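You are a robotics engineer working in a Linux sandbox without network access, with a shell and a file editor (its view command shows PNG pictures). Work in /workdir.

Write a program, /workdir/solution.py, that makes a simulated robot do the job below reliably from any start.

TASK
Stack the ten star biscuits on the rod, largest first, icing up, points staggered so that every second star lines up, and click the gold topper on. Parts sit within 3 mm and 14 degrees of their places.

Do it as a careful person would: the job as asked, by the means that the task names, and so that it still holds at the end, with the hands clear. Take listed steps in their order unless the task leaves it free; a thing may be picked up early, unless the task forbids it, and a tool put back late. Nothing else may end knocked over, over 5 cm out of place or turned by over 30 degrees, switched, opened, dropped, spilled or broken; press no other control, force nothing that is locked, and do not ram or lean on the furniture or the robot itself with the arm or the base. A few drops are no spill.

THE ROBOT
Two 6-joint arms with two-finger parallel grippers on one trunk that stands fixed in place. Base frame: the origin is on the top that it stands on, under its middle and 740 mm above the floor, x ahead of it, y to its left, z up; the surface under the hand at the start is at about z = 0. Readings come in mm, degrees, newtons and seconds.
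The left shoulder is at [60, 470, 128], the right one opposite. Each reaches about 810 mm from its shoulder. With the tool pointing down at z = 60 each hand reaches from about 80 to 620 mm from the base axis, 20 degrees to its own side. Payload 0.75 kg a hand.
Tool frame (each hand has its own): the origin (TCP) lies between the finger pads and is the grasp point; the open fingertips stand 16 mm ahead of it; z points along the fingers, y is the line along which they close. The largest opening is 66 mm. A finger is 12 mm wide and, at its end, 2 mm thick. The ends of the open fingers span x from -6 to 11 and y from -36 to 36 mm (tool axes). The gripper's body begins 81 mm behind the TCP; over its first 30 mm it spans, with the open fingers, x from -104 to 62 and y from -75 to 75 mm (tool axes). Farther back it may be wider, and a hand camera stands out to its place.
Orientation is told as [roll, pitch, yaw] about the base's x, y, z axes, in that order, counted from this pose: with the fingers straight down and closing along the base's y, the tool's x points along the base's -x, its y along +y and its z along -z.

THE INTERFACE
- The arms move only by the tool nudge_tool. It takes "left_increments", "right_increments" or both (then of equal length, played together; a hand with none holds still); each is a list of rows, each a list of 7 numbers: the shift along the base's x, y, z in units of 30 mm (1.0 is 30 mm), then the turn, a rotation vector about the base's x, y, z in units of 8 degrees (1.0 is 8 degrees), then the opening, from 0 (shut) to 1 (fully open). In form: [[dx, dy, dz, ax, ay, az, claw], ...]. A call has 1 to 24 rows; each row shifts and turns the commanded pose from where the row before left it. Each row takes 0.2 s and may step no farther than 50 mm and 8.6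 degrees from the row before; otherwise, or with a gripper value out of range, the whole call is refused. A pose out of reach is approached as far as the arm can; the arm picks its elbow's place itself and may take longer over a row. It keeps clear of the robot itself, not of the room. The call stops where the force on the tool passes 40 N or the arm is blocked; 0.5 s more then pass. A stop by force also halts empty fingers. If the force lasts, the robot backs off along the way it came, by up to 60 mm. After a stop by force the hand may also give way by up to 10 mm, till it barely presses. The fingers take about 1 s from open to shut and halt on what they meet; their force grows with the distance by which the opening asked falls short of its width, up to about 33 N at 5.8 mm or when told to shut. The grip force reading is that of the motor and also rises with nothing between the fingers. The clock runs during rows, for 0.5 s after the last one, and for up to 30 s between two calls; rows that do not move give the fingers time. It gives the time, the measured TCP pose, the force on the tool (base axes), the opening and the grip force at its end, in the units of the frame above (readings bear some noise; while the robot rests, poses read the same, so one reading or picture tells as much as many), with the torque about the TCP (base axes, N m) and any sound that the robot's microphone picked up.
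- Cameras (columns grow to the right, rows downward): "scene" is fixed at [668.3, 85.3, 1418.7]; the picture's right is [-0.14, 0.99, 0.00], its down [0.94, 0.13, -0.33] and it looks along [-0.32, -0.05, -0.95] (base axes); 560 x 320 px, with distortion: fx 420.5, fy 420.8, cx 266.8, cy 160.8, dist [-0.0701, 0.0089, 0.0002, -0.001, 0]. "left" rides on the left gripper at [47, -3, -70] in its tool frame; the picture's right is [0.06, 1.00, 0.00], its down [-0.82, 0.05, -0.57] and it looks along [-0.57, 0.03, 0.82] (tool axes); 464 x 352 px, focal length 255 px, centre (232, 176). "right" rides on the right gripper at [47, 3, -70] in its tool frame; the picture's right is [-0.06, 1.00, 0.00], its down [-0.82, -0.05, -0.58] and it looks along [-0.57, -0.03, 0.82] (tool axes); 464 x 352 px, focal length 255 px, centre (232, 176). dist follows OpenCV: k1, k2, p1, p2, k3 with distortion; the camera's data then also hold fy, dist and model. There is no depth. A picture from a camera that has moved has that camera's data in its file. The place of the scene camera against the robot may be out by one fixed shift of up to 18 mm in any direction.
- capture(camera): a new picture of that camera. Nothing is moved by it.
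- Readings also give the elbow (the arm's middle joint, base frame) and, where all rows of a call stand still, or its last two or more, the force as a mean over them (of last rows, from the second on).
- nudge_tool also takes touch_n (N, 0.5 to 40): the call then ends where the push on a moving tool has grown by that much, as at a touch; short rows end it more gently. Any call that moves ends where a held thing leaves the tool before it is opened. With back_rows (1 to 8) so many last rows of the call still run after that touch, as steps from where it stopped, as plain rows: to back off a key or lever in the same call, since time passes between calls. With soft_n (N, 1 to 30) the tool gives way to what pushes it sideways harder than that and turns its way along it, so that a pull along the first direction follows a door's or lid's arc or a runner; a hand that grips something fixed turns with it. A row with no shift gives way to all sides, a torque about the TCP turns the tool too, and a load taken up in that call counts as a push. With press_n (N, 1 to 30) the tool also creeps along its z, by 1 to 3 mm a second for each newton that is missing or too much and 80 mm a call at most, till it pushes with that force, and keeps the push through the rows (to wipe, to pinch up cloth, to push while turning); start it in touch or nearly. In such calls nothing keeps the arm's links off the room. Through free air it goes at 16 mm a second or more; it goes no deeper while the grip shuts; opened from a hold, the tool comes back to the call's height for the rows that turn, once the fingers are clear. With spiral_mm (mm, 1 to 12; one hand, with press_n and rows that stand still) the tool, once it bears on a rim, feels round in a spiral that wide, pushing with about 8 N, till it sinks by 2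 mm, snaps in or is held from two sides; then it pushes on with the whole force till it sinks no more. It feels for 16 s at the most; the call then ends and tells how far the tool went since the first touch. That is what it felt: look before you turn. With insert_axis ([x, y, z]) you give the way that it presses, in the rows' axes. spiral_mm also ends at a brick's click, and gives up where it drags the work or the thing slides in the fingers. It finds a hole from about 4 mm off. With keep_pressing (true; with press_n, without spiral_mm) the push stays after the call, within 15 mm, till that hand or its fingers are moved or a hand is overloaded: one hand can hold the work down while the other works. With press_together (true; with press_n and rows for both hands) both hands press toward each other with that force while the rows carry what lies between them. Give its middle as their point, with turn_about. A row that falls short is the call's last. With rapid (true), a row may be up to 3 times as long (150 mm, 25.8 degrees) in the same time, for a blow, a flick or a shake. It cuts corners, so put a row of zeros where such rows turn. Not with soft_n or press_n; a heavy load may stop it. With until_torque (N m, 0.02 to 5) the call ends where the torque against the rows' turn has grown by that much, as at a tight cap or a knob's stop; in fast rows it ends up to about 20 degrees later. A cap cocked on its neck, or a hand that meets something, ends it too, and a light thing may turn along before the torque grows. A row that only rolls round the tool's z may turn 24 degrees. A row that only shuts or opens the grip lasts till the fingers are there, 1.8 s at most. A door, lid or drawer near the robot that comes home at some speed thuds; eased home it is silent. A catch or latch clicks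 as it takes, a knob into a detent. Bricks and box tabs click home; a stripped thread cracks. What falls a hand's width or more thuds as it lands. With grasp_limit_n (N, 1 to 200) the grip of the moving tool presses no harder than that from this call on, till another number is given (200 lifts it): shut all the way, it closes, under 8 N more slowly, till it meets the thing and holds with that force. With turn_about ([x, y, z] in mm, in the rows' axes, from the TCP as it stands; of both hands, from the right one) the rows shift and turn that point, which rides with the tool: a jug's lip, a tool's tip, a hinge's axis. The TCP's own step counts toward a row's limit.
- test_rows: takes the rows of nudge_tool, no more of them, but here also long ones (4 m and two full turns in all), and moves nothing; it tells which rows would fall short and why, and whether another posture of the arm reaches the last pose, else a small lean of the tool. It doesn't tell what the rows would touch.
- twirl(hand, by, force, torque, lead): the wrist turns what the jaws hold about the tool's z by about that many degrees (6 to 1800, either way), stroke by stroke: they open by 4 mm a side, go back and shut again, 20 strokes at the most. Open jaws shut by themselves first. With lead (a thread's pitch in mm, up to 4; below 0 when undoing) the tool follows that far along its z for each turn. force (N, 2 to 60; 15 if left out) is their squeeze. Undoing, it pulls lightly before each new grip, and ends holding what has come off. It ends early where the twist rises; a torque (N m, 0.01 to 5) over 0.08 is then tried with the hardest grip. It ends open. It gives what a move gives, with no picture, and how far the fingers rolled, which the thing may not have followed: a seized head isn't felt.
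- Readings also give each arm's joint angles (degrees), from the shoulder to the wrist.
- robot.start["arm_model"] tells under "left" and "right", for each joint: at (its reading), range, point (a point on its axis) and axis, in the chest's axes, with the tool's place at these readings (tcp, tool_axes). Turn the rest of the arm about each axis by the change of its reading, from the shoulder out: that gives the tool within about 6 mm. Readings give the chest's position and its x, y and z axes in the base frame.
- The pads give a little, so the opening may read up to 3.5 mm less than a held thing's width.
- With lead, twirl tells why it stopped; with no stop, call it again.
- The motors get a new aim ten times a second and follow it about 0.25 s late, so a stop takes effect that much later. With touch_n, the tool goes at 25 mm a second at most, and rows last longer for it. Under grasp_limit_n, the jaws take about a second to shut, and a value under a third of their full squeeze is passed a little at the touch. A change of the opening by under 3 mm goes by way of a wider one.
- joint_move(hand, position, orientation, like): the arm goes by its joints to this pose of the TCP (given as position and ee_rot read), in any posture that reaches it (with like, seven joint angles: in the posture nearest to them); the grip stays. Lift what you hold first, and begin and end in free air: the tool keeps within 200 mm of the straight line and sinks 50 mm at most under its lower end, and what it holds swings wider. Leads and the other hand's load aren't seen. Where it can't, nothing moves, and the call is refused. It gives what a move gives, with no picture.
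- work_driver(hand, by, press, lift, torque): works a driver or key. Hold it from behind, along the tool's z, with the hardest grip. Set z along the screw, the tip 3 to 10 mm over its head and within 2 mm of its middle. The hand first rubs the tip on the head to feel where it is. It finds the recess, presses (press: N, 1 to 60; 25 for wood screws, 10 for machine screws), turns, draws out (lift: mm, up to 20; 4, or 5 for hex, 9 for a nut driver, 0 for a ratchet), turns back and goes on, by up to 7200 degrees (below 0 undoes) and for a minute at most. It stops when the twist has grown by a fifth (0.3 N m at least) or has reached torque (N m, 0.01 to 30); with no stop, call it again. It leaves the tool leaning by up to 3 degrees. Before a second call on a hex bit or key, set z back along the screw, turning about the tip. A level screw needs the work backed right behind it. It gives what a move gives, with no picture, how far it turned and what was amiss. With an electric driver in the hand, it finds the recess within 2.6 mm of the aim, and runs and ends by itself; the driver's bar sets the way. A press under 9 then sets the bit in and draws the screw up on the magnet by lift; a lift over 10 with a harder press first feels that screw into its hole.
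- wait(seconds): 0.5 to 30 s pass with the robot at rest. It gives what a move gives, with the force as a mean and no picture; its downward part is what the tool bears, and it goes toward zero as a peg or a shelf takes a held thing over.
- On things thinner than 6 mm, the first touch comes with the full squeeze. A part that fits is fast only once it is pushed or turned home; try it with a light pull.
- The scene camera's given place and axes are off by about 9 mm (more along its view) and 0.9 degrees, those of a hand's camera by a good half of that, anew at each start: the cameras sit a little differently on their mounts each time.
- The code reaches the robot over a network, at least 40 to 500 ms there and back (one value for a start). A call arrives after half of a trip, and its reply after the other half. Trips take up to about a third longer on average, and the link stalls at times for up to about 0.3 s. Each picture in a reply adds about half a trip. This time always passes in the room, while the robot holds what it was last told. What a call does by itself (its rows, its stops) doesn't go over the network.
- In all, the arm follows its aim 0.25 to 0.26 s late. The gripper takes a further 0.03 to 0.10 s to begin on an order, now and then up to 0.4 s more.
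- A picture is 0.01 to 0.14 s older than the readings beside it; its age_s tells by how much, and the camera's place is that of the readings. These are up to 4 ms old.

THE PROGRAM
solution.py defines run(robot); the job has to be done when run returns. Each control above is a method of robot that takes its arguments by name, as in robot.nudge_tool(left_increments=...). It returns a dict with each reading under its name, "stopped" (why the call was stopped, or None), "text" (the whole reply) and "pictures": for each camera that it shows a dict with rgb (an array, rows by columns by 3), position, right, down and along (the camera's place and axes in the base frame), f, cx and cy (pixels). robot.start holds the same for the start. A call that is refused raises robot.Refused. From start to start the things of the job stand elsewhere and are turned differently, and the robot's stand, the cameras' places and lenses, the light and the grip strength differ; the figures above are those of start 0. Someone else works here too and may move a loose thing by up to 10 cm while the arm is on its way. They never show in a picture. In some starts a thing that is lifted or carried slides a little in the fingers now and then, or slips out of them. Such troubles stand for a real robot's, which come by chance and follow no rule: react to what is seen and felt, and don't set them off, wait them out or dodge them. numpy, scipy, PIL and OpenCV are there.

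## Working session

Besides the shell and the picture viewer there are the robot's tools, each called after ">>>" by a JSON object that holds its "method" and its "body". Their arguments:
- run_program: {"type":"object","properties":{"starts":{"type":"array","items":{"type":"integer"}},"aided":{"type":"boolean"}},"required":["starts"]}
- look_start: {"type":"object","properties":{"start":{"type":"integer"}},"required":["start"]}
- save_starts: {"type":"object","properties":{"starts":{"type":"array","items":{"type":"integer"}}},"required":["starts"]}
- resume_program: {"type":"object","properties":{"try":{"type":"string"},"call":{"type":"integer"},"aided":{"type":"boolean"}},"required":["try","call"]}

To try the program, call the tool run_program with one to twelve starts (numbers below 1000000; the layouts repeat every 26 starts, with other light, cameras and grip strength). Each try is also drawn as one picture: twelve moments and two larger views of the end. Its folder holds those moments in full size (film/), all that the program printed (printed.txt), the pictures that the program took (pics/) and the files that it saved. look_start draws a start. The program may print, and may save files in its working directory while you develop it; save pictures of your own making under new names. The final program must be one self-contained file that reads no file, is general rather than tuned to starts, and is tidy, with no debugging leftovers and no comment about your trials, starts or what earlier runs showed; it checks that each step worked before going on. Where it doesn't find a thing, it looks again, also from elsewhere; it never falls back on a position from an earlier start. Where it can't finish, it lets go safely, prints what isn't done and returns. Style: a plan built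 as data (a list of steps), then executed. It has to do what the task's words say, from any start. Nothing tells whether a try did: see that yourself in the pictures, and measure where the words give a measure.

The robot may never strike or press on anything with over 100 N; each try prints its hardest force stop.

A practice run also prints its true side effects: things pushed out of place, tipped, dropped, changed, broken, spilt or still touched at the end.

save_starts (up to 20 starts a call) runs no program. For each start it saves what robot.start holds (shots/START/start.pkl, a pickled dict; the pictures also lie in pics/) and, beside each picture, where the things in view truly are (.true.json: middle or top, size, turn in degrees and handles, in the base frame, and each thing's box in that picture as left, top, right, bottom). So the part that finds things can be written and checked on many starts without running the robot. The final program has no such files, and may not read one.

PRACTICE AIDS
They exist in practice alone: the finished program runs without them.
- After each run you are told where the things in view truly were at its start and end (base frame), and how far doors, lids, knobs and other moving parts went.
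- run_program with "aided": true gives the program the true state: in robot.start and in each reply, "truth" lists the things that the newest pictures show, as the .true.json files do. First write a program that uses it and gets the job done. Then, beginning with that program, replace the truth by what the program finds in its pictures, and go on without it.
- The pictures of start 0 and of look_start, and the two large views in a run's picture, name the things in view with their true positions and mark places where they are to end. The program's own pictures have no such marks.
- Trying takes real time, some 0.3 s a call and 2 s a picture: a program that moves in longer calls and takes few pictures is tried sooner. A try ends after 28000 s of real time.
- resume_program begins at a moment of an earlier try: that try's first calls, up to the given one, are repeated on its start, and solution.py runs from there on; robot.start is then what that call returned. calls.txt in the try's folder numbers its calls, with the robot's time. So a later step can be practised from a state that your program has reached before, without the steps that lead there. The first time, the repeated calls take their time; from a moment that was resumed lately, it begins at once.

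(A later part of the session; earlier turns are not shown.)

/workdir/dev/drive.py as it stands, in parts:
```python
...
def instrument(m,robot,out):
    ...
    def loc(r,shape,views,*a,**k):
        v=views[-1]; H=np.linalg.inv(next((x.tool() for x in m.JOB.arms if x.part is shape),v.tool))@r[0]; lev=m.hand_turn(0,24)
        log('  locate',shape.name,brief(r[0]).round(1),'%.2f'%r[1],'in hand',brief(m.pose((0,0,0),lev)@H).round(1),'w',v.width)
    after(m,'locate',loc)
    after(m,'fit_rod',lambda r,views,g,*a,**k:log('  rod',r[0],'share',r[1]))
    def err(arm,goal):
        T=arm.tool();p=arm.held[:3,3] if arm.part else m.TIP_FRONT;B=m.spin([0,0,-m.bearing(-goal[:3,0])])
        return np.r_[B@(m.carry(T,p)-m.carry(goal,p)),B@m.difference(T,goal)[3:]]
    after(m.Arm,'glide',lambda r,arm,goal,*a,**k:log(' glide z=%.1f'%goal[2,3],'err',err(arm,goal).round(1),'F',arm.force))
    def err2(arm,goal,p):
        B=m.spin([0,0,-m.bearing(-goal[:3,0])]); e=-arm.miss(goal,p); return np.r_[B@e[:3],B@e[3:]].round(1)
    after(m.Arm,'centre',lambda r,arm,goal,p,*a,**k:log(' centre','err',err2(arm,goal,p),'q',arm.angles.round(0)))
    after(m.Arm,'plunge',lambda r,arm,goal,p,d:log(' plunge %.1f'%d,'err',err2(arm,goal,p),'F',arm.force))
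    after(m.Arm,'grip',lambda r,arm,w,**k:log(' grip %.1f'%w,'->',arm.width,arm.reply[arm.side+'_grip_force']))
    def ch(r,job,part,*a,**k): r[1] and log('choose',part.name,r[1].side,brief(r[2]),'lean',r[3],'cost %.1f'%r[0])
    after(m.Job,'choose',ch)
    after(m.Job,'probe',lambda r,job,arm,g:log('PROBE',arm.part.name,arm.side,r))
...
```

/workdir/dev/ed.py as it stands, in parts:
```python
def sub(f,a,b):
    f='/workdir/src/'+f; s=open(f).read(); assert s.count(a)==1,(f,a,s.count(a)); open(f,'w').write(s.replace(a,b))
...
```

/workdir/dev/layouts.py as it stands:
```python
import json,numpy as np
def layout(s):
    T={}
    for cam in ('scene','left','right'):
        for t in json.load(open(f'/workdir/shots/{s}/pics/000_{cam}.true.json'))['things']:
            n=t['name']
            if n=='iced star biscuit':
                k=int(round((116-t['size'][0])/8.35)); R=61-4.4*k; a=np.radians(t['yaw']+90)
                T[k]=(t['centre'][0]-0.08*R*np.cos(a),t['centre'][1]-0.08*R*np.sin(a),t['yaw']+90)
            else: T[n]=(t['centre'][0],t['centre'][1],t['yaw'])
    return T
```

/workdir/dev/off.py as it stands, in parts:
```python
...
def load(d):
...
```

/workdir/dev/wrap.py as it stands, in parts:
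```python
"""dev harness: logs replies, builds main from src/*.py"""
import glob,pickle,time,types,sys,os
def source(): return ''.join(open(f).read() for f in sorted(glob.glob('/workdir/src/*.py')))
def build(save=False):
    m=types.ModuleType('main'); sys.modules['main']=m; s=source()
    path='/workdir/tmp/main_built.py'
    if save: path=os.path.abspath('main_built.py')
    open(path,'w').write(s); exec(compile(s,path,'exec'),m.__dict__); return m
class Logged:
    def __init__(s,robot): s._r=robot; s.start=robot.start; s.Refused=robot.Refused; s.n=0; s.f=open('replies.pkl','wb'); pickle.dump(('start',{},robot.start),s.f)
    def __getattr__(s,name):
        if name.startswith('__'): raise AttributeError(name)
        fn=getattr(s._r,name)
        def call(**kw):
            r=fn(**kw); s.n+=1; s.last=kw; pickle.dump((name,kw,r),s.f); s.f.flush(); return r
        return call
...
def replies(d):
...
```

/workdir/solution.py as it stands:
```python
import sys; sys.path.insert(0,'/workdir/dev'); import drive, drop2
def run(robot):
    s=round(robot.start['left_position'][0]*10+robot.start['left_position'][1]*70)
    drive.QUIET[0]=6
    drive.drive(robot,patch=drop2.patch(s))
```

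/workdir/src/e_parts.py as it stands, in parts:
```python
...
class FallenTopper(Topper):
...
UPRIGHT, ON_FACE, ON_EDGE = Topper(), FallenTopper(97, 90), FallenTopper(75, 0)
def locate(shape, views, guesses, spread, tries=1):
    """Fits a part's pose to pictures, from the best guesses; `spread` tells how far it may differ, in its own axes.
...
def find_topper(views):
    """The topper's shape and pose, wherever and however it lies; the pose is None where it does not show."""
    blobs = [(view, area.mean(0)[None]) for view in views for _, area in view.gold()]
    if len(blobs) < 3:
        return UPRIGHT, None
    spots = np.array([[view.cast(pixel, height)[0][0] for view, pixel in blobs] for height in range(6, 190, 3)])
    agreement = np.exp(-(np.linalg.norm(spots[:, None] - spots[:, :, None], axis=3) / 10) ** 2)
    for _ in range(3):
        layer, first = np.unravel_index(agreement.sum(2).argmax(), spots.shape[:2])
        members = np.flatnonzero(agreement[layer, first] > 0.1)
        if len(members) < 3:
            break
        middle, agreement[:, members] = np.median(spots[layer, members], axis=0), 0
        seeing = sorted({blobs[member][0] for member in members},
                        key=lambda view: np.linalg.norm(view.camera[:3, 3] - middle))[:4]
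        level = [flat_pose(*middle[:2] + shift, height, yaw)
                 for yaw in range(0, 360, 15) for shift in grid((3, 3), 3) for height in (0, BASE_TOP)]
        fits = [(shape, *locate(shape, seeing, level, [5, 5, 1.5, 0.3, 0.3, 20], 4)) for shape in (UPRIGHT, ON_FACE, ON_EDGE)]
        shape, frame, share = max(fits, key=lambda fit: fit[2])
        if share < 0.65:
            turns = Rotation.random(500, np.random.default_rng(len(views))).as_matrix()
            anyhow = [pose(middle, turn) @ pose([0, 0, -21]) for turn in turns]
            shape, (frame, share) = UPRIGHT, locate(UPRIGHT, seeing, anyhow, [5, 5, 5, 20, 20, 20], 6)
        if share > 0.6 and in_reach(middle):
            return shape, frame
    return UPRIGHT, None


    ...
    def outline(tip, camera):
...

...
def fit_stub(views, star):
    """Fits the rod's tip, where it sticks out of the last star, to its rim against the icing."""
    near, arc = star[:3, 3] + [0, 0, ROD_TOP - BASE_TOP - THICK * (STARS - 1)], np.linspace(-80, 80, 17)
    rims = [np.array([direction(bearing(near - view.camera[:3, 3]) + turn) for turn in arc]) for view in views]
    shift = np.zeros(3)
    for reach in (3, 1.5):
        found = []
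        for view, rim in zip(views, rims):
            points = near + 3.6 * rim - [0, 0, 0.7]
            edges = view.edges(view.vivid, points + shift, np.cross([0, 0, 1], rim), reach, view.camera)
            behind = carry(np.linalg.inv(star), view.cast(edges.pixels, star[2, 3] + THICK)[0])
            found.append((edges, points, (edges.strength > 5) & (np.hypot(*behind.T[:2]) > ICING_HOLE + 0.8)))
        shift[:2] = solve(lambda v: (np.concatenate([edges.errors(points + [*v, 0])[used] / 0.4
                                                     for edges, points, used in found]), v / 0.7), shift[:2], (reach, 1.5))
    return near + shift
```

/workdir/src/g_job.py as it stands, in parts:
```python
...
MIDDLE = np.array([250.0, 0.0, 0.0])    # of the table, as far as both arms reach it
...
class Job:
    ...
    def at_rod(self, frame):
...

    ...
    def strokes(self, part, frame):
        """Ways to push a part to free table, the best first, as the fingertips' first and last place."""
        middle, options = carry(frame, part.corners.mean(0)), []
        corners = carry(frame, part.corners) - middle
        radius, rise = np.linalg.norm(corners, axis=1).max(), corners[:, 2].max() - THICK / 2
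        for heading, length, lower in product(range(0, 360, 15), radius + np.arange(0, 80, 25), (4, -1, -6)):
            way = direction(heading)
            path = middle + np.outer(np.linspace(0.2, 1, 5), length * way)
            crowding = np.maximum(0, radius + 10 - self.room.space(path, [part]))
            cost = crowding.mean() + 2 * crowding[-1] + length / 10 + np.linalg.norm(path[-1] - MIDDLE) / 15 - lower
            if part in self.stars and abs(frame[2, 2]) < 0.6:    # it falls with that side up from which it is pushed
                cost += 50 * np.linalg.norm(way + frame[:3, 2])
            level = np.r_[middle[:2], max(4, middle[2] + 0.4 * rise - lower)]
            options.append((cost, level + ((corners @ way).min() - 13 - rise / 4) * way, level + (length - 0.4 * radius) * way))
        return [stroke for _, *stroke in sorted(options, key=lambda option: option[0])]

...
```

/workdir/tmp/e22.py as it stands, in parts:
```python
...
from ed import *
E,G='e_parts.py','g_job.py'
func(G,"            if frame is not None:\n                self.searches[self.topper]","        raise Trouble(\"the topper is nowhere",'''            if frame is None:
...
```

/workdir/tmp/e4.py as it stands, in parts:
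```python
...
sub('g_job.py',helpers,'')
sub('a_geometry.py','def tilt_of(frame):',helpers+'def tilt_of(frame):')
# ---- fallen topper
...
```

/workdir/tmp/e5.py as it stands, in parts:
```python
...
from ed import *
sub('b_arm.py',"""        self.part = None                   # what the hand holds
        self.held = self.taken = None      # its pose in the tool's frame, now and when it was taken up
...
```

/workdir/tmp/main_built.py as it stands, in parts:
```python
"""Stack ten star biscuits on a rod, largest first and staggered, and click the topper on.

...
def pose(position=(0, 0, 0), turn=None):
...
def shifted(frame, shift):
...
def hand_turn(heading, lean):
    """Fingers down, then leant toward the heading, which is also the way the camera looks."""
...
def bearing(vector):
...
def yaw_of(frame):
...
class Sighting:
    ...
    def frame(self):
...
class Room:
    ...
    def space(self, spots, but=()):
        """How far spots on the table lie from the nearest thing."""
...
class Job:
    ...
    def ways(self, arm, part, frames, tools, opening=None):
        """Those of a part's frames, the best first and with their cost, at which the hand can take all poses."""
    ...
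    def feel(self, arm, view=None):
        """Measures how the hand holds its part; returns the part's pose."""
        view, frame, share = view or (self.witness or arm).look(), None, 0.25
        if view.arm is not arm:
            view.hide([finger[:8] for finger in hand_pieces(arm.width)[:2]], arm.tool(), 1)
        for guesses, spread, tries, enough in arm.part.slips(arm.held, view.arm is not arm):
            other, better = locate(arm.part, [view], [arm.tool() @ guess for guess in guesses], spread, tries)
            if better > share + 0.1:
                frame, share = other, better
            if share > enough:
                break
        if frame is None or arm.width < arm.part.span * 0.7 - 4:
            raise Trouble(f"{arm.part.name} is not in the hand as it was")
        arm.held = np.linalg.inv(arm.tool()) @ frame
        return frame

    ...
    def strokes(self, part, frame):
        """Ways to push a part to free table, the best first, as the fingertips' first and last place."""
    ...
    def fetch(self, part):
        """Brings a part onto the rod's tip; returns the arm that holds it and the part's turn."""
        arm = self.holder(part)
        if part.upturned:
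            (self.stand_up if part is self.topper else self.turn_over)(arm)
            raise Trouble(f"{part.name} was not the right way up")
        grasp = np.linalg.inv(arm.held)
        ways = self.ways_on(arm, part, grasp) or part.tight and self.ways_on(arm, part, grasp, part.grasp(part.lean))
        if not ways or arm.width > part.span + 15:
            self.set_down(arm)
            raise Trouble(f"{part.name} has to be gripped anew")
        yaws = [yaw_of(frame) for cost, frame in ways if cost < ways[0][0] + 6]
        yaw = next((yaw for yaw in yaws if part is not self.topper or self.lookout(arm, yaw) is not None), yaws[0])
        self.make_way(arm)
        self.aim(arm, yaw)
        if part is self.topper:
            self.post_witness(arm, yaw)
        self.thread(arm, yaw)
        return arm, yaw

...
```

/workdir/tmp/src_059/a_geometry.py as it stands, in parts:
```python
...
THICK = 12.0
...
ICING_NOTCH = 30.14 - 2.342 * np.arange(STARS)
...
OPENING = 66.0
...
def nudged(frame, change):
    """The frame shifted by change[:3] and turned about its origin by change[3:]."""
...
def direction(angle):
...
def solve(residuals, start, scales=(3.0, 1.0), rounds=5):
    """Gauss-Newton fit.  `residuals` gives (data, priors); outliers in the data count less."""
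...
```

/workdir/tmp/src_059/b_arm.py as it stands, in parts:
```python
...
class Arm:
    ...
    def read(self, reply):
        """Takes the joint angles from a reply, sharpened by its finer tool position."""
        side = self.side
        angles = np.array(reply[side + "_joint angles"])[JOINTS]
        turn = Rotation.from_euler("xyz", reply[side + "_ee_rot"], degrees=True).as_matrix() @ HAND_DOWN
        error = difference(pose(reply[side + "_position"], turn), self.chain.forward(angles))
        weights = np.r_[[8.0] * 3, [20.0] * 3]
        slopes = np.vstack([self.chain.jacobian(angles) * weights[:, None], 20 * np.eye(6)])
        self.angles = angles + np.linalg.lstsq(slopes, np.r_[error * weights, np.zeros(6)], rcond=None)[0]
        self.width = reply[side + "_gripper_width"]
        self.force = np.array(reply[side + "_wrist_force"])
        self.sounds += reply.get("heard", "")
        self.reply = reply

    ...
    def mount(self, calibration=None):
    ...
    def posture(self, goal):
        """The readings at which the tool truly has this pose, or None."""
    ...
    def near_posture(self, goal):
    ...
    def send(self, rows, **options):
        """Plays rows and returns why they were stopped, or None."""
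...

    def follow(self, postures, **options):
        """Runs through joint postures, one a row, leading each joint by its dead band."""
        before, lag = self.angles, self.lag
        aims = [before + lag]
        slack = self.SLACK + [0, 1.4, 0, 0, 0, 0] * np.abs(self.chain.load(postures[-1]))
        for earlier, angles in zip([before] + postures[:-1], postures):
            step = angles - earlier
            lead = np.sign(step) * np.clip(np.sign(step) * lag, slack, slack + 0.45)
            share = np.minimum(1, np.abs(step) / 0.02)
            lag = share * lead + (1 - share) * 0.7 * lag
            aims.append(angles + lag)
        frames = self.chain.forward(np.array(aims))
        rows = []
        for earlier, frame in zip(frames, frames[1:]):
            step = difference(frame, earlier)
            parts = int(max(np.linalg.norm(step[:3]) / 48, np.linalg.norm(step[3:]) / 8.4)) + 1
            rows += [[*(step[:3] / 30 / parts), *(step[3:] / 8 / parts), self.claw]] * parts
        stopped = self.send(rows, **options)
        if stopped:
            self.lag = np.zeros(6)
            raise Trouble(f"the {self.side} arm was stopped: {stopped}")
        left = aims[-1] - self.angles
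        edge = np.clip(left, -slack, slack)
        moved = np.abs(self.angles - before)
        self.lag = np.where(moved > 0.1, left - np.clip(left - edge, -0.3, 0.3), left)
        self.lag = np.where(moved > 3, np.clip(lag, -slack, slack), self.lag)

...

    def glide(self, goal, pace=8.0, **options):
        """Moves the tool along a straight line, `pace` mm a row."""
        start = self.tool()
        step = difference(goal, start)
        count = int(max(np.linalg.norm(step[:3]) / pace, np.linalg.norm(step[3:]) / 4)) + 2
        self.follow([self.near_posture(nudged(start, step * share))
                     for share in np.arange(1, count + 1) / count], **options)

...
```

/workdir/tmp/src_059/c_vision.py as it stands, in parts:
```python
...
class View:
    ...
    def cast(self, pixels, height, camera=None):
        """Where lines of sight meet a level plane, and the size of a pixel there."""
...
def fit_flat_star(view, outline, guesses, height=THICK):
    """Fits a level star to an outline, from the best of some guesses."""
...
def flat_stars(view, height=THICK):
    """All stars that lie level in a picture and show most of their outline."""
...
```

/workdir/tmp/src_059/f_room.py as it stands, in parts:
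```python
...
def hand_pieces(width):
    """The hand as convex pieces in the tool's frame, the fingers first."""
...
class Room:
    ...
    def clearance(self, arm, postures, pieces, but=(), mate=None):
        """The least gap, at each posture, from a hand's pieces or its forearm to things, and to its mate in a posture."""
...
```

```bash
cd /workdir; cp -r src tmp/src_061; timeout 550 python tmp/rec.py 061 | grep -v "did not lie" | sed 's/the topper//; s/is not in the hand as it was/gone/; s/was not the right way up/righted/' | cut -c1-80 | tr -s ' ' | tr '\n' ';' | sed 's/runs/\nruns/g'
```

```text
runs/061_start141; [185] star 4 is not where it was | 483 -76 6 0; [457] DROP 8 24 | 576 203 73 1; [460] gone | 530 223 23 0; [462] gone | 530 223 23 0; [486] DROP 7 12 | 232 11 201 0; [488] gone | 397 161 8 97; [490] gone | 397 161 8 97;
runs/061_start142; [362] star 9 is not where it was | 406 220 6 0; [508] DROP 21 27 | 83 155 67 1; [511] gone | 111 -22 8 97; [513] gone | 111 -22 8 97; [521] SHOVED [108. -23. -0.] | 111 -22 8 97; [528] SHOVED [109. -26. 3.] | 111 -22 8 97; [535] SHOVED [109. -26. 3.] | 111 -22 8 97; [541] SHOVED [109. -25. 2.] | 111 -22 8 97; [547] SHOVED [108. -26. 2.] | 111 -22 8 97; [553] SHOVED [109. -25. 1.] | 111 -22 8 97; [559] SHOVED [109. -26. 2.] | 111 -22 8 97; [565] SHOVED [108. -26. 2.] | 111 -22 8 97; [571] SHOVED [108. -24. -0.] | 111 -22 8 97; [578] SHOVED [109. -27. 3.] | 111 -22 8 97; [585] SHOVED [109. -26. 3.] | 111 -22 8 97; [591] SHOVED [109. -26. 3.] | 111 -22 8 97; [597] SHOVED [109. -27. 4.] | 111 -22 8 97;
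runs/061_start143; [444] DROP 12 26 | 376 354 67 0; [447] gone | 436 177 8 97; [449] gone | 436 177 8 97; [490] DROP 2 12 | 206 -87 193 1; [492] gone | 88 -78 15 75; [494] gone | 88 -78 15 75;
runs/061_start144; [443] DROP 10 14 | 110 197 74 1; [445] gone | 203 -24 45 0; [447] gone | 203 -24 45 0; [480] SHOVED [181. 65. 47.] | 156 -27 8 97; [506] righted | 138 -81 23 0; [520] DROP 3 12 | 306 -50 196 2; [522] gone | 357 -20 8 97; [524] gone | 357 -20 8 97; [545] SHOVED [372. -1. 6.] | 359 19 8 97; [566] SHOVED [350. 37. 7.] | 341 28 8 97; [584] SHOVED [342. 51. 7.] | 347 57 8 97; [602] SHOVED [331. 63. 7.] | 318 56 8 97; [620] SHOVED [303. 70. 8.] | 304 57 8 97; [638] SHOVED [295. 75. 5.] | 302 76 8 97; [666] righted | 298 79 8 97;
runs/061_start145; [113] star 2 is not where it was | 329 287 6 0; [469] DROP 8 15 | 72 188 68 0; [471] gone | 43 128 8 97; [473] gone | 43 128 8 97; [546] DROP 8 14 | 96 159 68 0; [548] gone | 99 80 8 97; [550] gone | 99 80 8 97;
runs/061_start146; [298] star 7 is not where it was | 456 84 6 0; [438] DROP 8 19 | 304 164 70 0; [440] gone | 307 157 23 0; [442] gone | 307 157 23 0; [472] DROP 7 18 | 308 157 69 1; [474] gone | 310 155 23 0; [476] gone | 310 155 23 0;
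runs/061_start147; [158] star 3 is not where it was | 380 208 6 0; [500] DROP 21 25 | 103 -46 66 1; [503] gone | 174 34 8 97; [505] gone | 174 34 8 97; [555] DROP 10 16 | 180 80 65 0; [557] gone | 141 148 8 97; [559] gone | 141 148 8 97;
runs/061_start148; [469] DROP 8 28 | 109 -53 64 1; [472] gone | 140 -14 8 97; [474] gone | 140 -14 8 97; [545] DROP 4 11 | 310 -23 202 1; [547] gone | 427 -134 8 97; [549] gone | 427 -134 8 97;
runs/061_start149; [502] DROP 15 21 | 426 305 68 1; [505] gone | 376 310 8 97; [507] gone | 376 310 8 97; [558] DROP 1 8 | 323 94 197 2; [563] gone | 535 143 8 97; [565] gone | 535 143 8 97;
runs/061_start150; [461] DROP 10 18 | 163 63 64 1; [463] gone | 174 13 15 75; [465] gone | 174 13 15 75; [539] DROP 0 7 | 238 -60 199 0; [544] gone | 46 -121 8 97; [546] gone | 46 -121 8 97;
```

View /workdir/runs/061_start142/film.png

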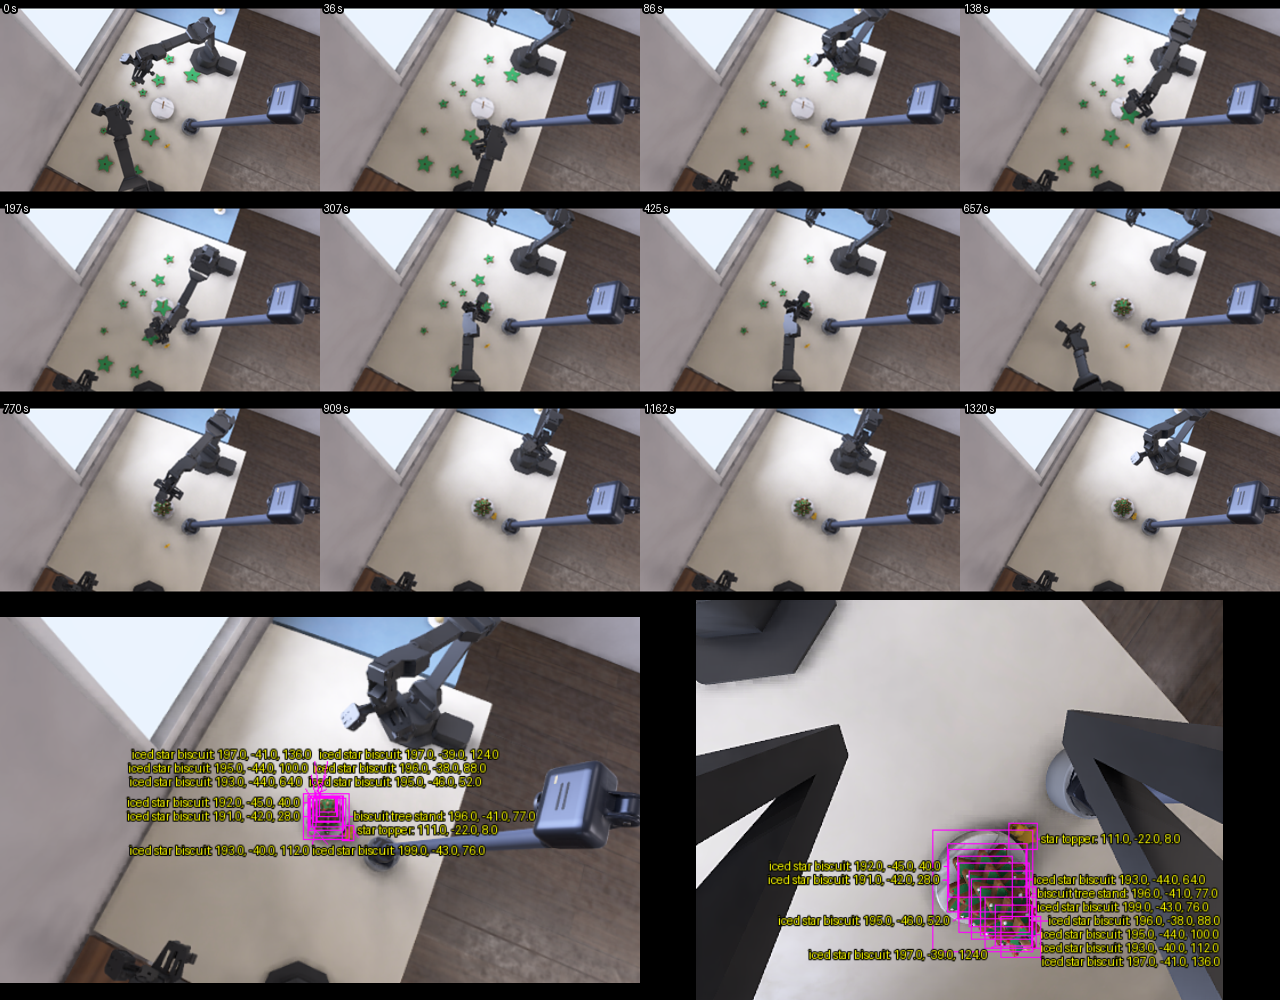

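```bash
cd /workdir && cat > tmp/sh1.py <<'EOF'
import sys,time; sys.path.insert(0,'/workdir/dev')
from off import *
from itertools import product
_,job=pickle.load(open('runs/061_start142/ck99.pkl','rb'))
part=m.ON_FACE; frame=job.last_seen[job.topper]; print(frame[:3,3],m.yaw_of(frame),job.room.tip)
job.room.loose={part:frame}
S=job.strokes(part,frame); print(len(S)); seen=set()
for i,(start,end) in enumerate(S):
    h=round(m.bearing(end-start))
    if h in seen: continue
    seen.add(h); t=time.time(); opts=[]
    for arm,heading,lean in product(job.arms,range(0,360,15),(0,25,45)):
        tool = m.pose(turn=m.hand_turn(heading, lean)) @ m.pose(-(m.TIP_FRONT + m.TIP_BACK) / 2)
        tools = [m.shifted(tool, spot) for spot in (start + [0, 0, 60], *np.linspace(start, end, 4))]
        opts+=[(round(c,1),arm.side,heading,lean) for c,_ in job.ways(arm,part,[np.eye(4)],tools,0)]
    print(i,h,start.round(),end.round(),sorted(opts)[:3],'%.1f'%(time.time()-t))
EOF
timeout 500 python tmp/sh1.py | sed 's/np.float64//g'
```

```text
[109.03 -26.73   3.59] 91.9441015372592 [192.55 -40.   151.75]
288
0 -135 [136.  -3.  10.] [ 79. -60.  10.] [] 0.6
1 105 [118. -62.  10.] [92. 35. 10.] [] 0.6
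5 -165 [143. -21.  10.] [ 92. -34.  10.] [] 0.6
6 -120 [128.   4.  10.] [ 88. -66.  10.] [] 0.6
8 90 [109. -63.  10.] [109.  37.  10.] [] 0.6
10 -150 [141. -11.  10.] [ 94. -38.  10.] [] 0.6
11 135 [133. -53.  10.] [ 97. -18.  10.] [] 0.6
16 -105 [120.  10.  10.] [ 92. -95.  10.] [] 0.6
20 75 [100. -62.  10.] [133.  59.  10.] [] 0.6
31 180 [140. -30.  10.] [ 92. -30.  10.] [] 0.6
33 150 [136. -45.  10.] [ 94. -21.  10.] [] 0.6
35 -90 [109.  13.  10.] [ 109. -122.   10.] [] 0.5
44 165 [136. -37.  10.] [ 92. -25.  10.] [] 0.6
52 120 [126. -59.  10.] [88.  7. 10.] [] 0.6
89 -75 [98. 11. 10.] [ 133. -119.   10.] [] 0.5
90 60 [ 92. -59.  10.] [155.  50.  10.] [] 0.5
153 -60 [89.  4. 10.] [ 155. -110.   10.] [] 0.5
154 45 [ 86. -53.  10.] [174.  35.  10.] [] 0.6
178 15 [ 82. -37.  10.] [198.  -6.  10.] [] 0.6
183 -30 [ 77. -11.  10.] [189. -76.  10.] [] 0.5
200 -15 [ 75. -21.  10.] [198. -54.  10.] [] 0.5
206 0 [ 77. -30.  10.] [201. -30.  10.] [] 0.6
207 30 [ 83. -45.  10.] [124. -21.  10.] [] 0.6
217 -45 [82. -3. 10.] [121. -42.  10.] [] 0.6
```

```bash
cd /workdir && cat > tmp/e23.py <<'EOF'
import sys; sys.path.insert(0,'dev')
from ed import *
E,G='e_parts.py','g_job.py'
sub(G,'''            crowding = np.maximum(0, radius + 10 - self.room.space(path, [part]))
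            cost = crowding.mean() + 2 * crowding[-1] + length / 10 + np.linalg.norm(path[-1] - MIDDLE) / 15 - lower
''','''            crowding = np.maximum(0, max(radius + 10, 55) - self.room.space(path, [part]))
            cost = crowding.mean() + 2 * crowding[-1] + length / 10 + (np.linalg.norm(path[-1] - MIDDLE) / 70) ** 2 - lower
''')
sub(E,'''        fits = [(shape, *locate(shape, seeing, level, [5, 5, 1.5, 0.3, 0.3, 20], 4)) for shape in (UPRIGHT, ON_FACE, ON_EDGE)]
''','''        fits = [(shape, *locate(shape, seeing, level, [5, 5, 1.5, 0.3, 0.3, 20], 4))
                for shape in (UPRIGHT, ON_FACE, ON_EDGE)]
''')
EOF
python tmp/e23.py; bash dev/final.sh; awk 'length>120 {print FILENAME": "FNR": "length": "$0}' src/*.py | cut -c1-190; sed -n 140,240p src/c_vision.py; cat src/d_calibration.py; python -m pyflakes solution.py 2>&1 | head
```

```text
2113 solution.py
2
src/e_parts.py: 30: 124:         """Pixel distances from the outline, with the part at a frame relative to the camera, and which of them to trust."""
src/e_parts.py: 37: 121:         pixels = np.vstack([hull + (np.roll(hull, -1, 0) - hull) * share for hull in hulls for share in (0.2, 0.5, 0.8)])
src/e_parts.py: 199: 122:             return [shape.errors(view, pixels, inverse @ frame) for view, inverse, pixels in zip(views, inverses, chosen)]
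src/e_parts.py: 208: 125:             values = solve(lambda v: (np.concatenate([error for error, _ in errors(v, chosen)]) / (0.4 * reach), v / spread),
src/e_parts.py: 279: 121:     inner = 0.9 * ICING_NOTCH[star.k] * np.array([direction(36), 1.35 * direction(17), 1.35 * direction(-17), [2, 0, 0]])
src/e_parts.py: 394: 123:                                                      for edges, points, used in found]), v / 0.7), shift[:2], (reach, 1.5))
src/f_room.py: 27: 122:                     + [(-5, y, -98, 42) for y in (-50, 0, 50)] + [(-92, 0, -120, 48), (48, 0, -88, 28), (0, 0, -150, 48)])
src/f_room.py: 72: 122:         """The least gap, at each posture, from a hand's pieces or its forearm to things, and to its mate in a posture."""
src/f_room.py: 117: 123:             path = np.vstack([np.linspace(a, b, 2 + int(np.abs(b - a).max() / 1.5)) for a, b in zip(corners, corners[1:])])
src/g_job.py: 243: 128:                 gap = self.room.clearance(arm, postures, pieces, [part, *(self.room.stack if self.at_rod(frame) else ())]).min()
src/g_job.py: 469: 123:             cost = crowding.mean() + 2 * crowding[-1] + length / 10 + (np.linalg.norm(path[-1] - MIDDLE) / 70) ** 2 - lower
src/g_job.py: 473: 128:             options.append((cost, level + ((corners @ way).min() - 13 - rise / 4) * way, level + (length - 0.4 * radius) * way))
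src/g_job.py: 485: 123:                     options += [(cost, arm, tools) for cost, _ in self.ways(arm, part, [np.eye(4)], tools, 0) if cost < 14]
src/g_job.py: 501: 121:         """Sets the held, fallen topper on its socket or, if the hand cannot lean that far, lays it down where it can."""
src/g_job.py: 623: 124:         holders, lens, pieces = [posture for posture in holders if posture is not None], other.mount(), hand_pieces(OPENING)
        within = np.clip((0.7 - np.maximum.accumulate(shares, axis=1)) / 0.4, 0, 1).sum(1)
        moved = pixels + outward * (0.25 * within[:, None] - 1.625)
        return moved[np.isfinite(within) & self.shows(np.nan_to_num(spots[:, -3]))]


@dataclass
class Edges:
    """Where the edges of a model were found in a picture, and how strong they are."""
    view: View
    pixels: np.ndarray
    normals: np.ndarray
    strength: np.ndarray

    def errors(self, points, camera=None):
        return ((self.view.project(points, camera) - self.pixels) * self.normals).sum(1)


def finger_outline(width):
    """Points and tangents on the outline of both fingers, as the hand's camera sees it."""
    points, tangents = [], []
    for side in (-1, 1):
        inner, outer = np.array([0, side * width / 2, 0]), np.array([0, side * (width / 2 + 1.47), 0])
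        for corner, way, spots, sense in (
                (TIP_FRONT + inner, [-0.35, 0.1 * side, -1], np.linspace(3, 30, 12), 1),
                (TIP_FRONT + inner, [1, 0, 0], np.linspace(2, 8, 10), -1),
                (TIP_BACK + outer, [0.2, 0.45 * side, -1], np.linspace(3, 22, 12), -1)):
            points.append(corner + np.outer(spots, way))
            tangents.append(np.outer(np.full(len(spots), sense * side), way))
    return np.vstack(points), np.vstack(tangents)


def icing_error(points, notch):
    """Signed distance of points in a star's frame from the nearest edge of its icing."""
    radius = np.hypot(points[:, 0], points[:, 1])
    angle = np.abs(wrap(np.arctan2(points[:, 1], points[:, 0]), 0.4 * np.pi))
    flank = radius * np.sin(angle + FLANK) - notch * np.sin(0.2 * np.pi + FLANK)
    return np.where(radius < (ICING_HOLE + notch) / 2, ICING_HOLE - radius, flank)


def on_straight_edges(points, notch):
    """False near the points' ends, where the pearls sit."""
    return np.hypot(points[:, 0], points[:, 1]) < 2.0 * notch - 5.0


@dataclass
class Sighting:
    """A star as one picture shows it."""
    view: View
    outline: np.ndarray
    place: np.ndarray    # x, y, yaw and the radius of the icing's notches
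    misfit: float
    share: float         # how much of the outline is seen

    @property
    def frame(self):
        return flat_pose(*self.place[:2], 0, self.place[2])


def fit_flat_star(view, outline, guesses, height=THICK):
    """Fits a level star to an outline, from the best of some guesses."""
    points, pixel = view.cast(outline[::max(1, len(outline) // 200)], height)

    def local(place):
        cos, sin = np.cos(np.radians(place[2])), np.sin(np.radians(place[2]))
        return (points[:, :2] - place[:2]) @ np.array([[cos, -sin], [sin, cos]])

    def cost(place):
        return np.minimum(np.abs(icing_error(local(place), place[3]) / pixel), 4).mean()

    place = min(guesses, key=cost)
    place = solve(lambda p: (icing_error(local(p), p[3]) / pixel, []), place, (3.0, 1.5))
    used = on_straight_edges(local(place), place[3])
    if used.sum() < 15:
        return None
    place = solve(lambda p: ((icing_error(local(p), p[3]) / pixel)[used], []), place, (0.6,))
    errors = np.abs(icing_error(local(place), place[3]) / pixel)
    spots = local(place)[(errors < 1.5) & (np.hypot(*local(place).T) > 0.8 * place[3])]
    sectors = np.bincount((np.degrees(np.arctan2(spots[:, 1], spots[:, 0])) % 360 // 18).astype(int), minlength=20)
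    return Sighting(view, outline, place, np.percentile(errors[used], 70), (sectors > 0).mean())


def flat_stars(view, height=THICK):
    """All stars that lie level in a picture and show most of their outline."""
    found = []
    for outline, area in view.icing():
        points, pixel = view.cast(area, height)
        if len(outline) < 30 or pixel.max() > 2.6:
            continue
        middle = points[:, :2].mean(0)
        size = np.sqrt(((points[:, :2] - middle) ** 2).sum(1).mean()) / 1.07
        guesses = [np.r_[middle + size * np.array([dx, dy]), yaw, size * scale]
                   for yaw in range(0, 72, 12) for scale in (0.95, 1.1)
                   for dx, dy in ((0, 0), (0.25, 0), (-0.25, 0), (0, 0.25), (0, -0.25))]
        star = fit_flat_star(view, outline, guesses, height)
        if star and star.misfit < 0.9 and star.share >= 0.7 and 7 < star.place[3] < 36:
            found.append(star)
    return found


# ---------------------------------------------------------------- calibration

def find_fingers(arm, views):
    """Places the camera on its mount by the fingers' outline; returns the misfit of a calibration."""
    image = np.percentile([view.rgb.max(-1) for view in views], 70, axis=0)
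    points, tangents = finger_outline(np.mean([view.width for view in views]))
    shifts = grid((22, 22, 22), 2)
    rises = views[0].contrast(image, points, tangents, -shifts, 4, arm.lens)
    arm.calibration[12:] = np.r_[shifts[np.clip(rises, -40, 40).sum(1).argmax()], 0, 0, 0]
    for reach in (6, 3):
        edges = views[0].edges(image, points, tangents, reach, arm.mount())

        def errors(calibration):
            return edges.errors(points, arm.mount(calibration))[edges.strength > 10] / 0.4

        arm.calibration[12:] = solve(lambda mount: (errors(np.r_[np.zeros(12), mount]), mount / Arm.SPREAD[12:]),
                                     arm.calibration[12:], (reach, 1.5))
    if (np.abs(errors(arm.calibration)) < 2).sum() < 0.7 * len(points):
        raise Trouble(f"the {arm.side} camera does not show the fingers")
    return errors


def group(sightings, reach):
    """Sorts sightings into lists that show the same star, the most alike first."""
    places = np.array([sighting.place for sighting in sightings])
    gaps = places[:, None] - places[None]
    sizes = np.log(places[:, 3])
    unlike = np.sqrt((gaps[..., :2] ** 2).sum(-1) + (4 * wrap(gaps[..., 2], 72)) ** 2
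                     + (200 * (sizes[:, None] - sizes[None])) ** 2)
    views = np.array([id(sighting.view) for sighting in sightings])
    unlike[views[:, None] == views[None]] = 1e4
    labels = fcluster(linkage(unlike[np.triu_indices(len(places), 1)], "average"), reach, "distance")
    return [[s for s, own in zip(sightings, labels) if own == label] for label in np.unique(labels)]


def adjust(arms, finger_errors, groups, notches=None):
    """Fits the arms' calibrations so that all sightings of a star agree, with its size if given."""
    sightings = [sighting for members in groups for sighting in members]
    star = np.repeat(np.arange(len(groups)), [len(members) for members in groups])
    first = np.array([groups[index][0].place[2] for index in star])
    fifths = np.exp(0.4j * np.pi * np.arange(5))
    rays = []
    for sighting, yaw in zip(sightings, first):
        x, y, own, notch = sighting.place
        corners = x + 1j * y + 1.3 * notch * np.exp(1j * np.radians(yaw + wrap(own - yaw, 72))) * fifths
        view = sighting.view
        rays.append(view.rays(view.project(np.c_[corners.real, corners.imag, np.full(5, THICK)])))
    rays = np.array(rays)
    angles = np.array([sighting.view.angles for sighting in sightings])
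    owner = np.array([arms.index(sighting.view.arm) for sighting in sightings])
    members = star == np.arange(len(groups))[:, None]

    def cast(values):
        cameras = np.zeros((len(sightings), 4, 4))
        for index, (arm, calibration) in enumerate(zip(arms, values.reshape(len(arms), -1))):
            cameras[owner == index] = arm.tool(angles[owner == index], calibration) @ arm.mount(calibration)
        lines = rays @ cameras[:, :3, :3].transpose(0, 2, 1)
        depth = (THICK - cameras[:, 2, 3:]) / lines[..., 2]
        points = cameras[:, None, :3, 3] + lines * depth[..., None]
        corners = points[..., 0] + 1j * points[..., 1]
        return corners, corners.mean(1), (corners / fifths).mean(1), depth.mean(1) / 250

    def residuals(values):
        corners, middle, arrow, pixel = cast(values)
        weights = members / pixel ** 2
        weights /= weights.sum(1)[:, None]
        mean = weights @ arrow
        if notches is not None:
            mean *= 1.3 * np.array(notches) / np.abs(mean)
        errors = np.r_[(middle - (weights @ middle)[star]) / np.hypot(0.3 * pixel, 0.3),
                       (arrow - mean[star]) / (0.15 * pixel + 0.004 * np.abs(arrow))]
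        calibrations = values.reshape(len(arms), -1)
        fingers = [misfit(calibration) for misfit, calibration in zip(finger_errors, calibrations)]
        return np.r_[errors.real, errors.imag, np.concatenate(fingers)], (calibrations / Arm.SPREAD).ravel()

    values = solve(residuals, np.concatenate([arm.calibration for arm in arms]),
                   (40, 10, 3) if notches is None else (2,), 3)
    for arm, calibration in zip(arms, values.reshape(len(arms), -1)):
        arm.calibration = calibration
    _, middle, arrow, _ = cast(values)
    for sighting, centre, pointer in zip(sightings, middle, arrow):
        guess = np.array([centre.real, centre.imag, np.angle(pointer, deg=True), abs(pointer) / 1.3])
        sighting.place = (fit_flat_star(sighting.view, sighting.outline, [guess]) or sighting).place
    return residuals(values)[0]
python3.13: No module named pyflakes
```

```bash
cd /workdir && cat tmp/yw.py | head -30; grep -h "TROUBLE" runs/061*/log.txt runs/057*/log.txt | sed 's/^\[[0-9]*\] TROUBLE //; s/star [0-9]*/star/' | sort | uniq -c | sort -rn
```

```text
"""jumps of true yaw / place of stacked stars and the stand"""
import sys; sys.path.insert(0,'/workdir/dev')
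from tr import *
for d in sorted(glob.glob(f'runs/{sys.argv[1]}*')):
    T=truths(d); last={}; L={}
    for l in open(d+'/log.txt'):
        if l[0]=='[':
            if '=== step' in l: st=l.split('step')[1].strip()
            L.setdefault(int(l[1:l.index(']')]),(st,re.sub(' +',' ',l[:70].strip())))
    print(d)
    for n,t in enumerate(T):
        for k,p in t.items():
            if k in last and k!='top':
                q,m=last[k]
                if k=='rod':
                    if np.hypot(*(p-q)[:2])>2.9: print('   rod',m,n,q,p,L.get(n,[''])[0])
                elif abs(p[2]-28-12*k)<2 and abs(q[2]-28-12*k)<2 and abs((p[3]-q[3]+180)%360-180)>=2.5: print('  ',k,m,n,q[3],p[3],L.get(n,[''])[0])
            last[k]=(p,n)
     38 the topper is not in the hand as it was
     22 the topper was not the right way up
     20 the topper did not lie flat and free
     10 star is not where it was
```

```bash
cd /workdir && cat > tmp/e24.py <<'EOF'
import sys; sys.path.insert(0,'dev')
from ed import *
A,B,C,D,E,F,G='a_geometry.py','b_arm.py','c_vision.py','d_calibration.py','e_parts.py','f_room.py','g_job.py'
sub(D,"    return residuals(values)[0]\n","")
sub(D,"        return corners, corners.mean(1),","        return corners.mean(1),")
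sub(D,"corners, middle, arrow, pixel = cast","middle, arrow, pixel = cast")
sub(D,"_, middle, arrow, _ = cast","middle, arrow, _ = cast")
sub(B,'        self.force = np.array(reply[side + "_wrist_force"])\n',"")
sub(B,"def follow(self, postures, **options)","def follow(self, postures)")
sub(B,"stopped = self.send(rows, **options)","stopped = self.send(rows)")
sub(B,"def glide(self, goal, pace=8.0, **options)","def glide(self, goal, pace=8.0)")
sub(B,"""        self.follow([self.near_posture(nudged(start, step * share))
                     for share in np.arange(1, count + 1) / count], **options)""","""        self.follow([self.near_posture(nudged(start, step * share)) for share in np.arange(1, count + 1) / count])""")
sub(C,"def fit_flat_star(view, outline, guesses, height=THICK)","def fit_flat_star(view, outline, guesses)")
sub(C,"len(outline) // 200)], height)","len(outline) // 200)], THICK)")
sub(C,"def flat_stars(view, height=THICK)","def flat_stars(view)")
sub(C,"view.cast(area, height)","view.cast(area, THICK)")
sub(C,"fit_flat_star(view, outline, guesses, height)","fit_flat_star(view, outline, guesses)")
sub(C,'"""Fits a level star to an outline','"""Fits a star on the table to an outline')
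sub(C,'"""All stars that lie level in a picture and show most of their outline."""','"""All stars in a picture that lie flat on the table and show most of their outline."""')
sub(E,'"""Pixel distances from the outline, with the part at a frame relative to the camera, and which of them to trust."""','"""Pixel distances from the outline, with the part at a pose in the camera\'s frame, and which to trust."""')
sub(E,"""        pixels = np.vstack([hull + (np.roll(hull, -1, 0) - hull) * share for hull in hulls for share in (0.2, 0.5, 0.8)])""",
"""        pixels = np.vstack([hull + (np.roll(hull, -1, 0) - hull) * share
                            for hull in hulls for share in (0.2, 0.5, 0.8)])""")
sub(E,"""            return [shape.errors(view, pixels, inverse @ frame) for view, inverse, pixels in zip(views, inverses, chosen)]
""","""            return [shape.errors(view, pixels, inverse @ frame)
                    for view, inverse, pixels in zip(views, inverses, chosen)]

        def residuals(values):
            return np.concatenate([error for error, _ in errors(values, chosen)]) / (0.4 * reach), values / spread
""")
sub(E,"""            values = solve(lambda v: (np.concatenate([error for error, _ in errors(v, chosen)]) / (0.4 * reach), v / spread),
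                           values, (1.0,), 4)""","""            values = solve(residuals, values, (1.0,), 4)""")
sub(E,"""    inner = 0.9 * ICING_NOTCH[star.k] * np.array([direction(36), 1.35 * direction(17), 1.35 * direction(-17), [2, 0, 0]])
    outer = (1.1 * notch + 2) * np.array([direction(36), 1.35 * direction(17), 1.35 * direction(-17), [1.85, 0, 0]])
""","""    flanks = [direction(36), 1.35 * direction(17), 1.35 * direction(-17)]
    inner = 0.9 * ICING_NOTCH[star.k] * np.array([*flanks, [2, 0, 0]])
    outer = (1.1 * notch + 2) * np.array([*flanks, [1.85, 0, 0]])
""")
sub(E,"""    shift = np.zeros(3)
    for reach in (3, 1.5):""","""
    def residuals(values):
        errors = [edges.errors(points + [*values, 0])[used] for edges, points, used in found]
        return np.concatenate(errors) / 0.4, values / 0.7

    shift = np.zeros(3)
    for reach in (3, 1.5):""")
sub(E,"""        shift[:2] = solve(lambda v: (np.concatenate([edges.errors(points + [*v, 0])[used] / 0.4
                                                     for edges, points, used in found]), v / 0.7), shift[:2], (reach, 1.5))""","""        shift[:2] = solve(residuals, shift[:2], (reach, 1.5))""")
sub(F,"""                    + [(-5, y, -98, 42) for y in (-50, 0, 50)] + [(-92, 0, -120, 48), (48, 0, -88, 28), (0, 0, -150, 48)])""",
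"""                    + [(-5, y, -98, 42) for y in (-50, 0, 50)]
                    + [(-92, 0, -120, 48), (48, 0, -88, 28), (0, 0, -150, 48)])""")
sub(F,'"""The least gap, at each posture, from a hand\'s pieces or its forearm to things, and to its mate in a posture."""','"""The least gap, at each posture, from a hand\'s pieces or its forearm to things and to a posed mate."""')
sub(F,"""            path = np.vstack([np.linspace(a, b, 2 + int(np.abs(b - a).max() / 1.5)) for a, b in zip(corners, corners[1:])])""",
"""            path = np.vstack([np.linspace(a, b, 2 + int(np.abs(b - a).max() / 1.5))
                              for a, b in zip(corners, corners[1:])])""")
sub(G,"""                gap = self.room.clearance(arm, postures, pieces, [part, *(self.room.stack if self.at_rod(frame) else ())]).min()
""","""                ignored = [part, *(self.room.stack if self.at_rod(frame) else ())]
                gap = self.room.clearance(arm, postures, pieces, ignored).min()
""")
sub(G,"""            cost = crowding.mean() + 2 * crowding[-1] + length / 10 + (np.linalg.norm(path[-1] - MIDDLE) / 70) ** 2 - lower
""","""            remoteness = (np.linalg.norm(path[-1] - MIDDLE) / 70) ** 2
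            cost = crowding.mean() + 2 * crowding[-1] + length / 10 + remoteness - lower
""")
sub(G,"""            options.append((cost, level + ((corners @ way).min() - 13 - rise / 4) * way, level + (length - 0.4 * radius) * way))
""","""            start, end = (corners @ way).min() - 13 - rise / 4, length - 0.4 * radius
            options.append((cost, level + start * way, level + end * way))
""")
sub(G,"""                    options += [(cost, arm, tools) for cost, _ in self.ways(arm, part, [np.eye(4)], tools, 0) if cost < 14]
""","""                    ways = self.ways(arm, part, [np.eye(4)], tools, 0)
                    options += [(cost, arm, tools) for cost, _ in ways if cost < 14]
""")
sub(G,'"""Sets the held, fallen topper on its socket or, if the hand cannot lean that far, lays it down where it can."""','"""Sets the held, fallen topper on its socket or, if the hand cannot lean that far, lays it where it can."""')
sub(G,"""        holders, lens, pieces = [posture for posture in holders if posture is not None], other.mount(), hand_pieces(OPENING)
""","""        holders = [posture for posture in holders if posture is not None]
        lens, pieces = other.mount(), hand_pieces(OPENING)
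""")
EOF
python tmp/e24.py; sed -i "s/arm\.force/np.array(arm.reply[arm.side+'_wrist_force'])/g" dev/drive.py; bash dev/final.sh; awk 'length>120' solution.py; python - <<'EOF'
import ast,re,collections
s=open('/workdir/solution.py').read(); t=ast.parse(s)
cnt=collections.Counter(re.findall(r'[A-Za-z_]\w*',re.sub(r'""".*?"""|#.*?\n','',s,flags=re.S)))
names=set()
for n in ast.walk(t):
    if isinstance(n,(ast.FunctionDef,ast.ClassDef)): names.add(n.name)
    if isinstance(n,ast.Name) and isinstance(n.ctx,ast.Store): names.add(n.id)
    if isinstance(n,ast.Attribute) and isinstance(n.ctx,ast.Store): names.add(n.attr)
    if isinstance(n,ast.alias): names.add(n.asname or n.name)
print([n for n in names if cnt[n]<2])
for f in ast.walk(t):
    if isinstance(f,ast.FunctionDef):
        st={n.id for n in ast.walk(f) if isinstance(n,ast.Name) and isinstance(n.ctx,ast.Store)}|{a.arg for a in f.args.args}
        ld={n.id for n in ast.walk(f) if isinstance(n,ast.Name) and isinstance(n.ctx,ast.Load)}
        if st-ld-{'_','self'}: print(f.name,st-ld-{'_','self'})
EOF
(OMP_NUM_THREADS=1 timeout 100 python tmp/ft2.py 060_start137 2>&1 | head -3 | cut -c1-150)
```

```text
2126 solution.py
0
['run']
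42 24 ('U', [221.0, 416.0, 1.0], 121, 0) [216. 417.  23. 121.   0.] [0.98, 0.24, 0.39] 4.6s
62 3 ('E', [233.0, 368.0, 1.0], -41, 0) [228. 368.  15. 139.  75.] [0.39, 0.57, 0.99] 3.5s
79 3 ('E', [236.0, 341.0, 1.0], -44, 0) [ 231.  342.   15. -172.   73.] [0.47, 0.62, 0.73] 3.4s
```

```bash
cd /workdir && cp solution.py tmp/final_062.py && cp -r src tmp/src_062
```

```text
(no output)
```

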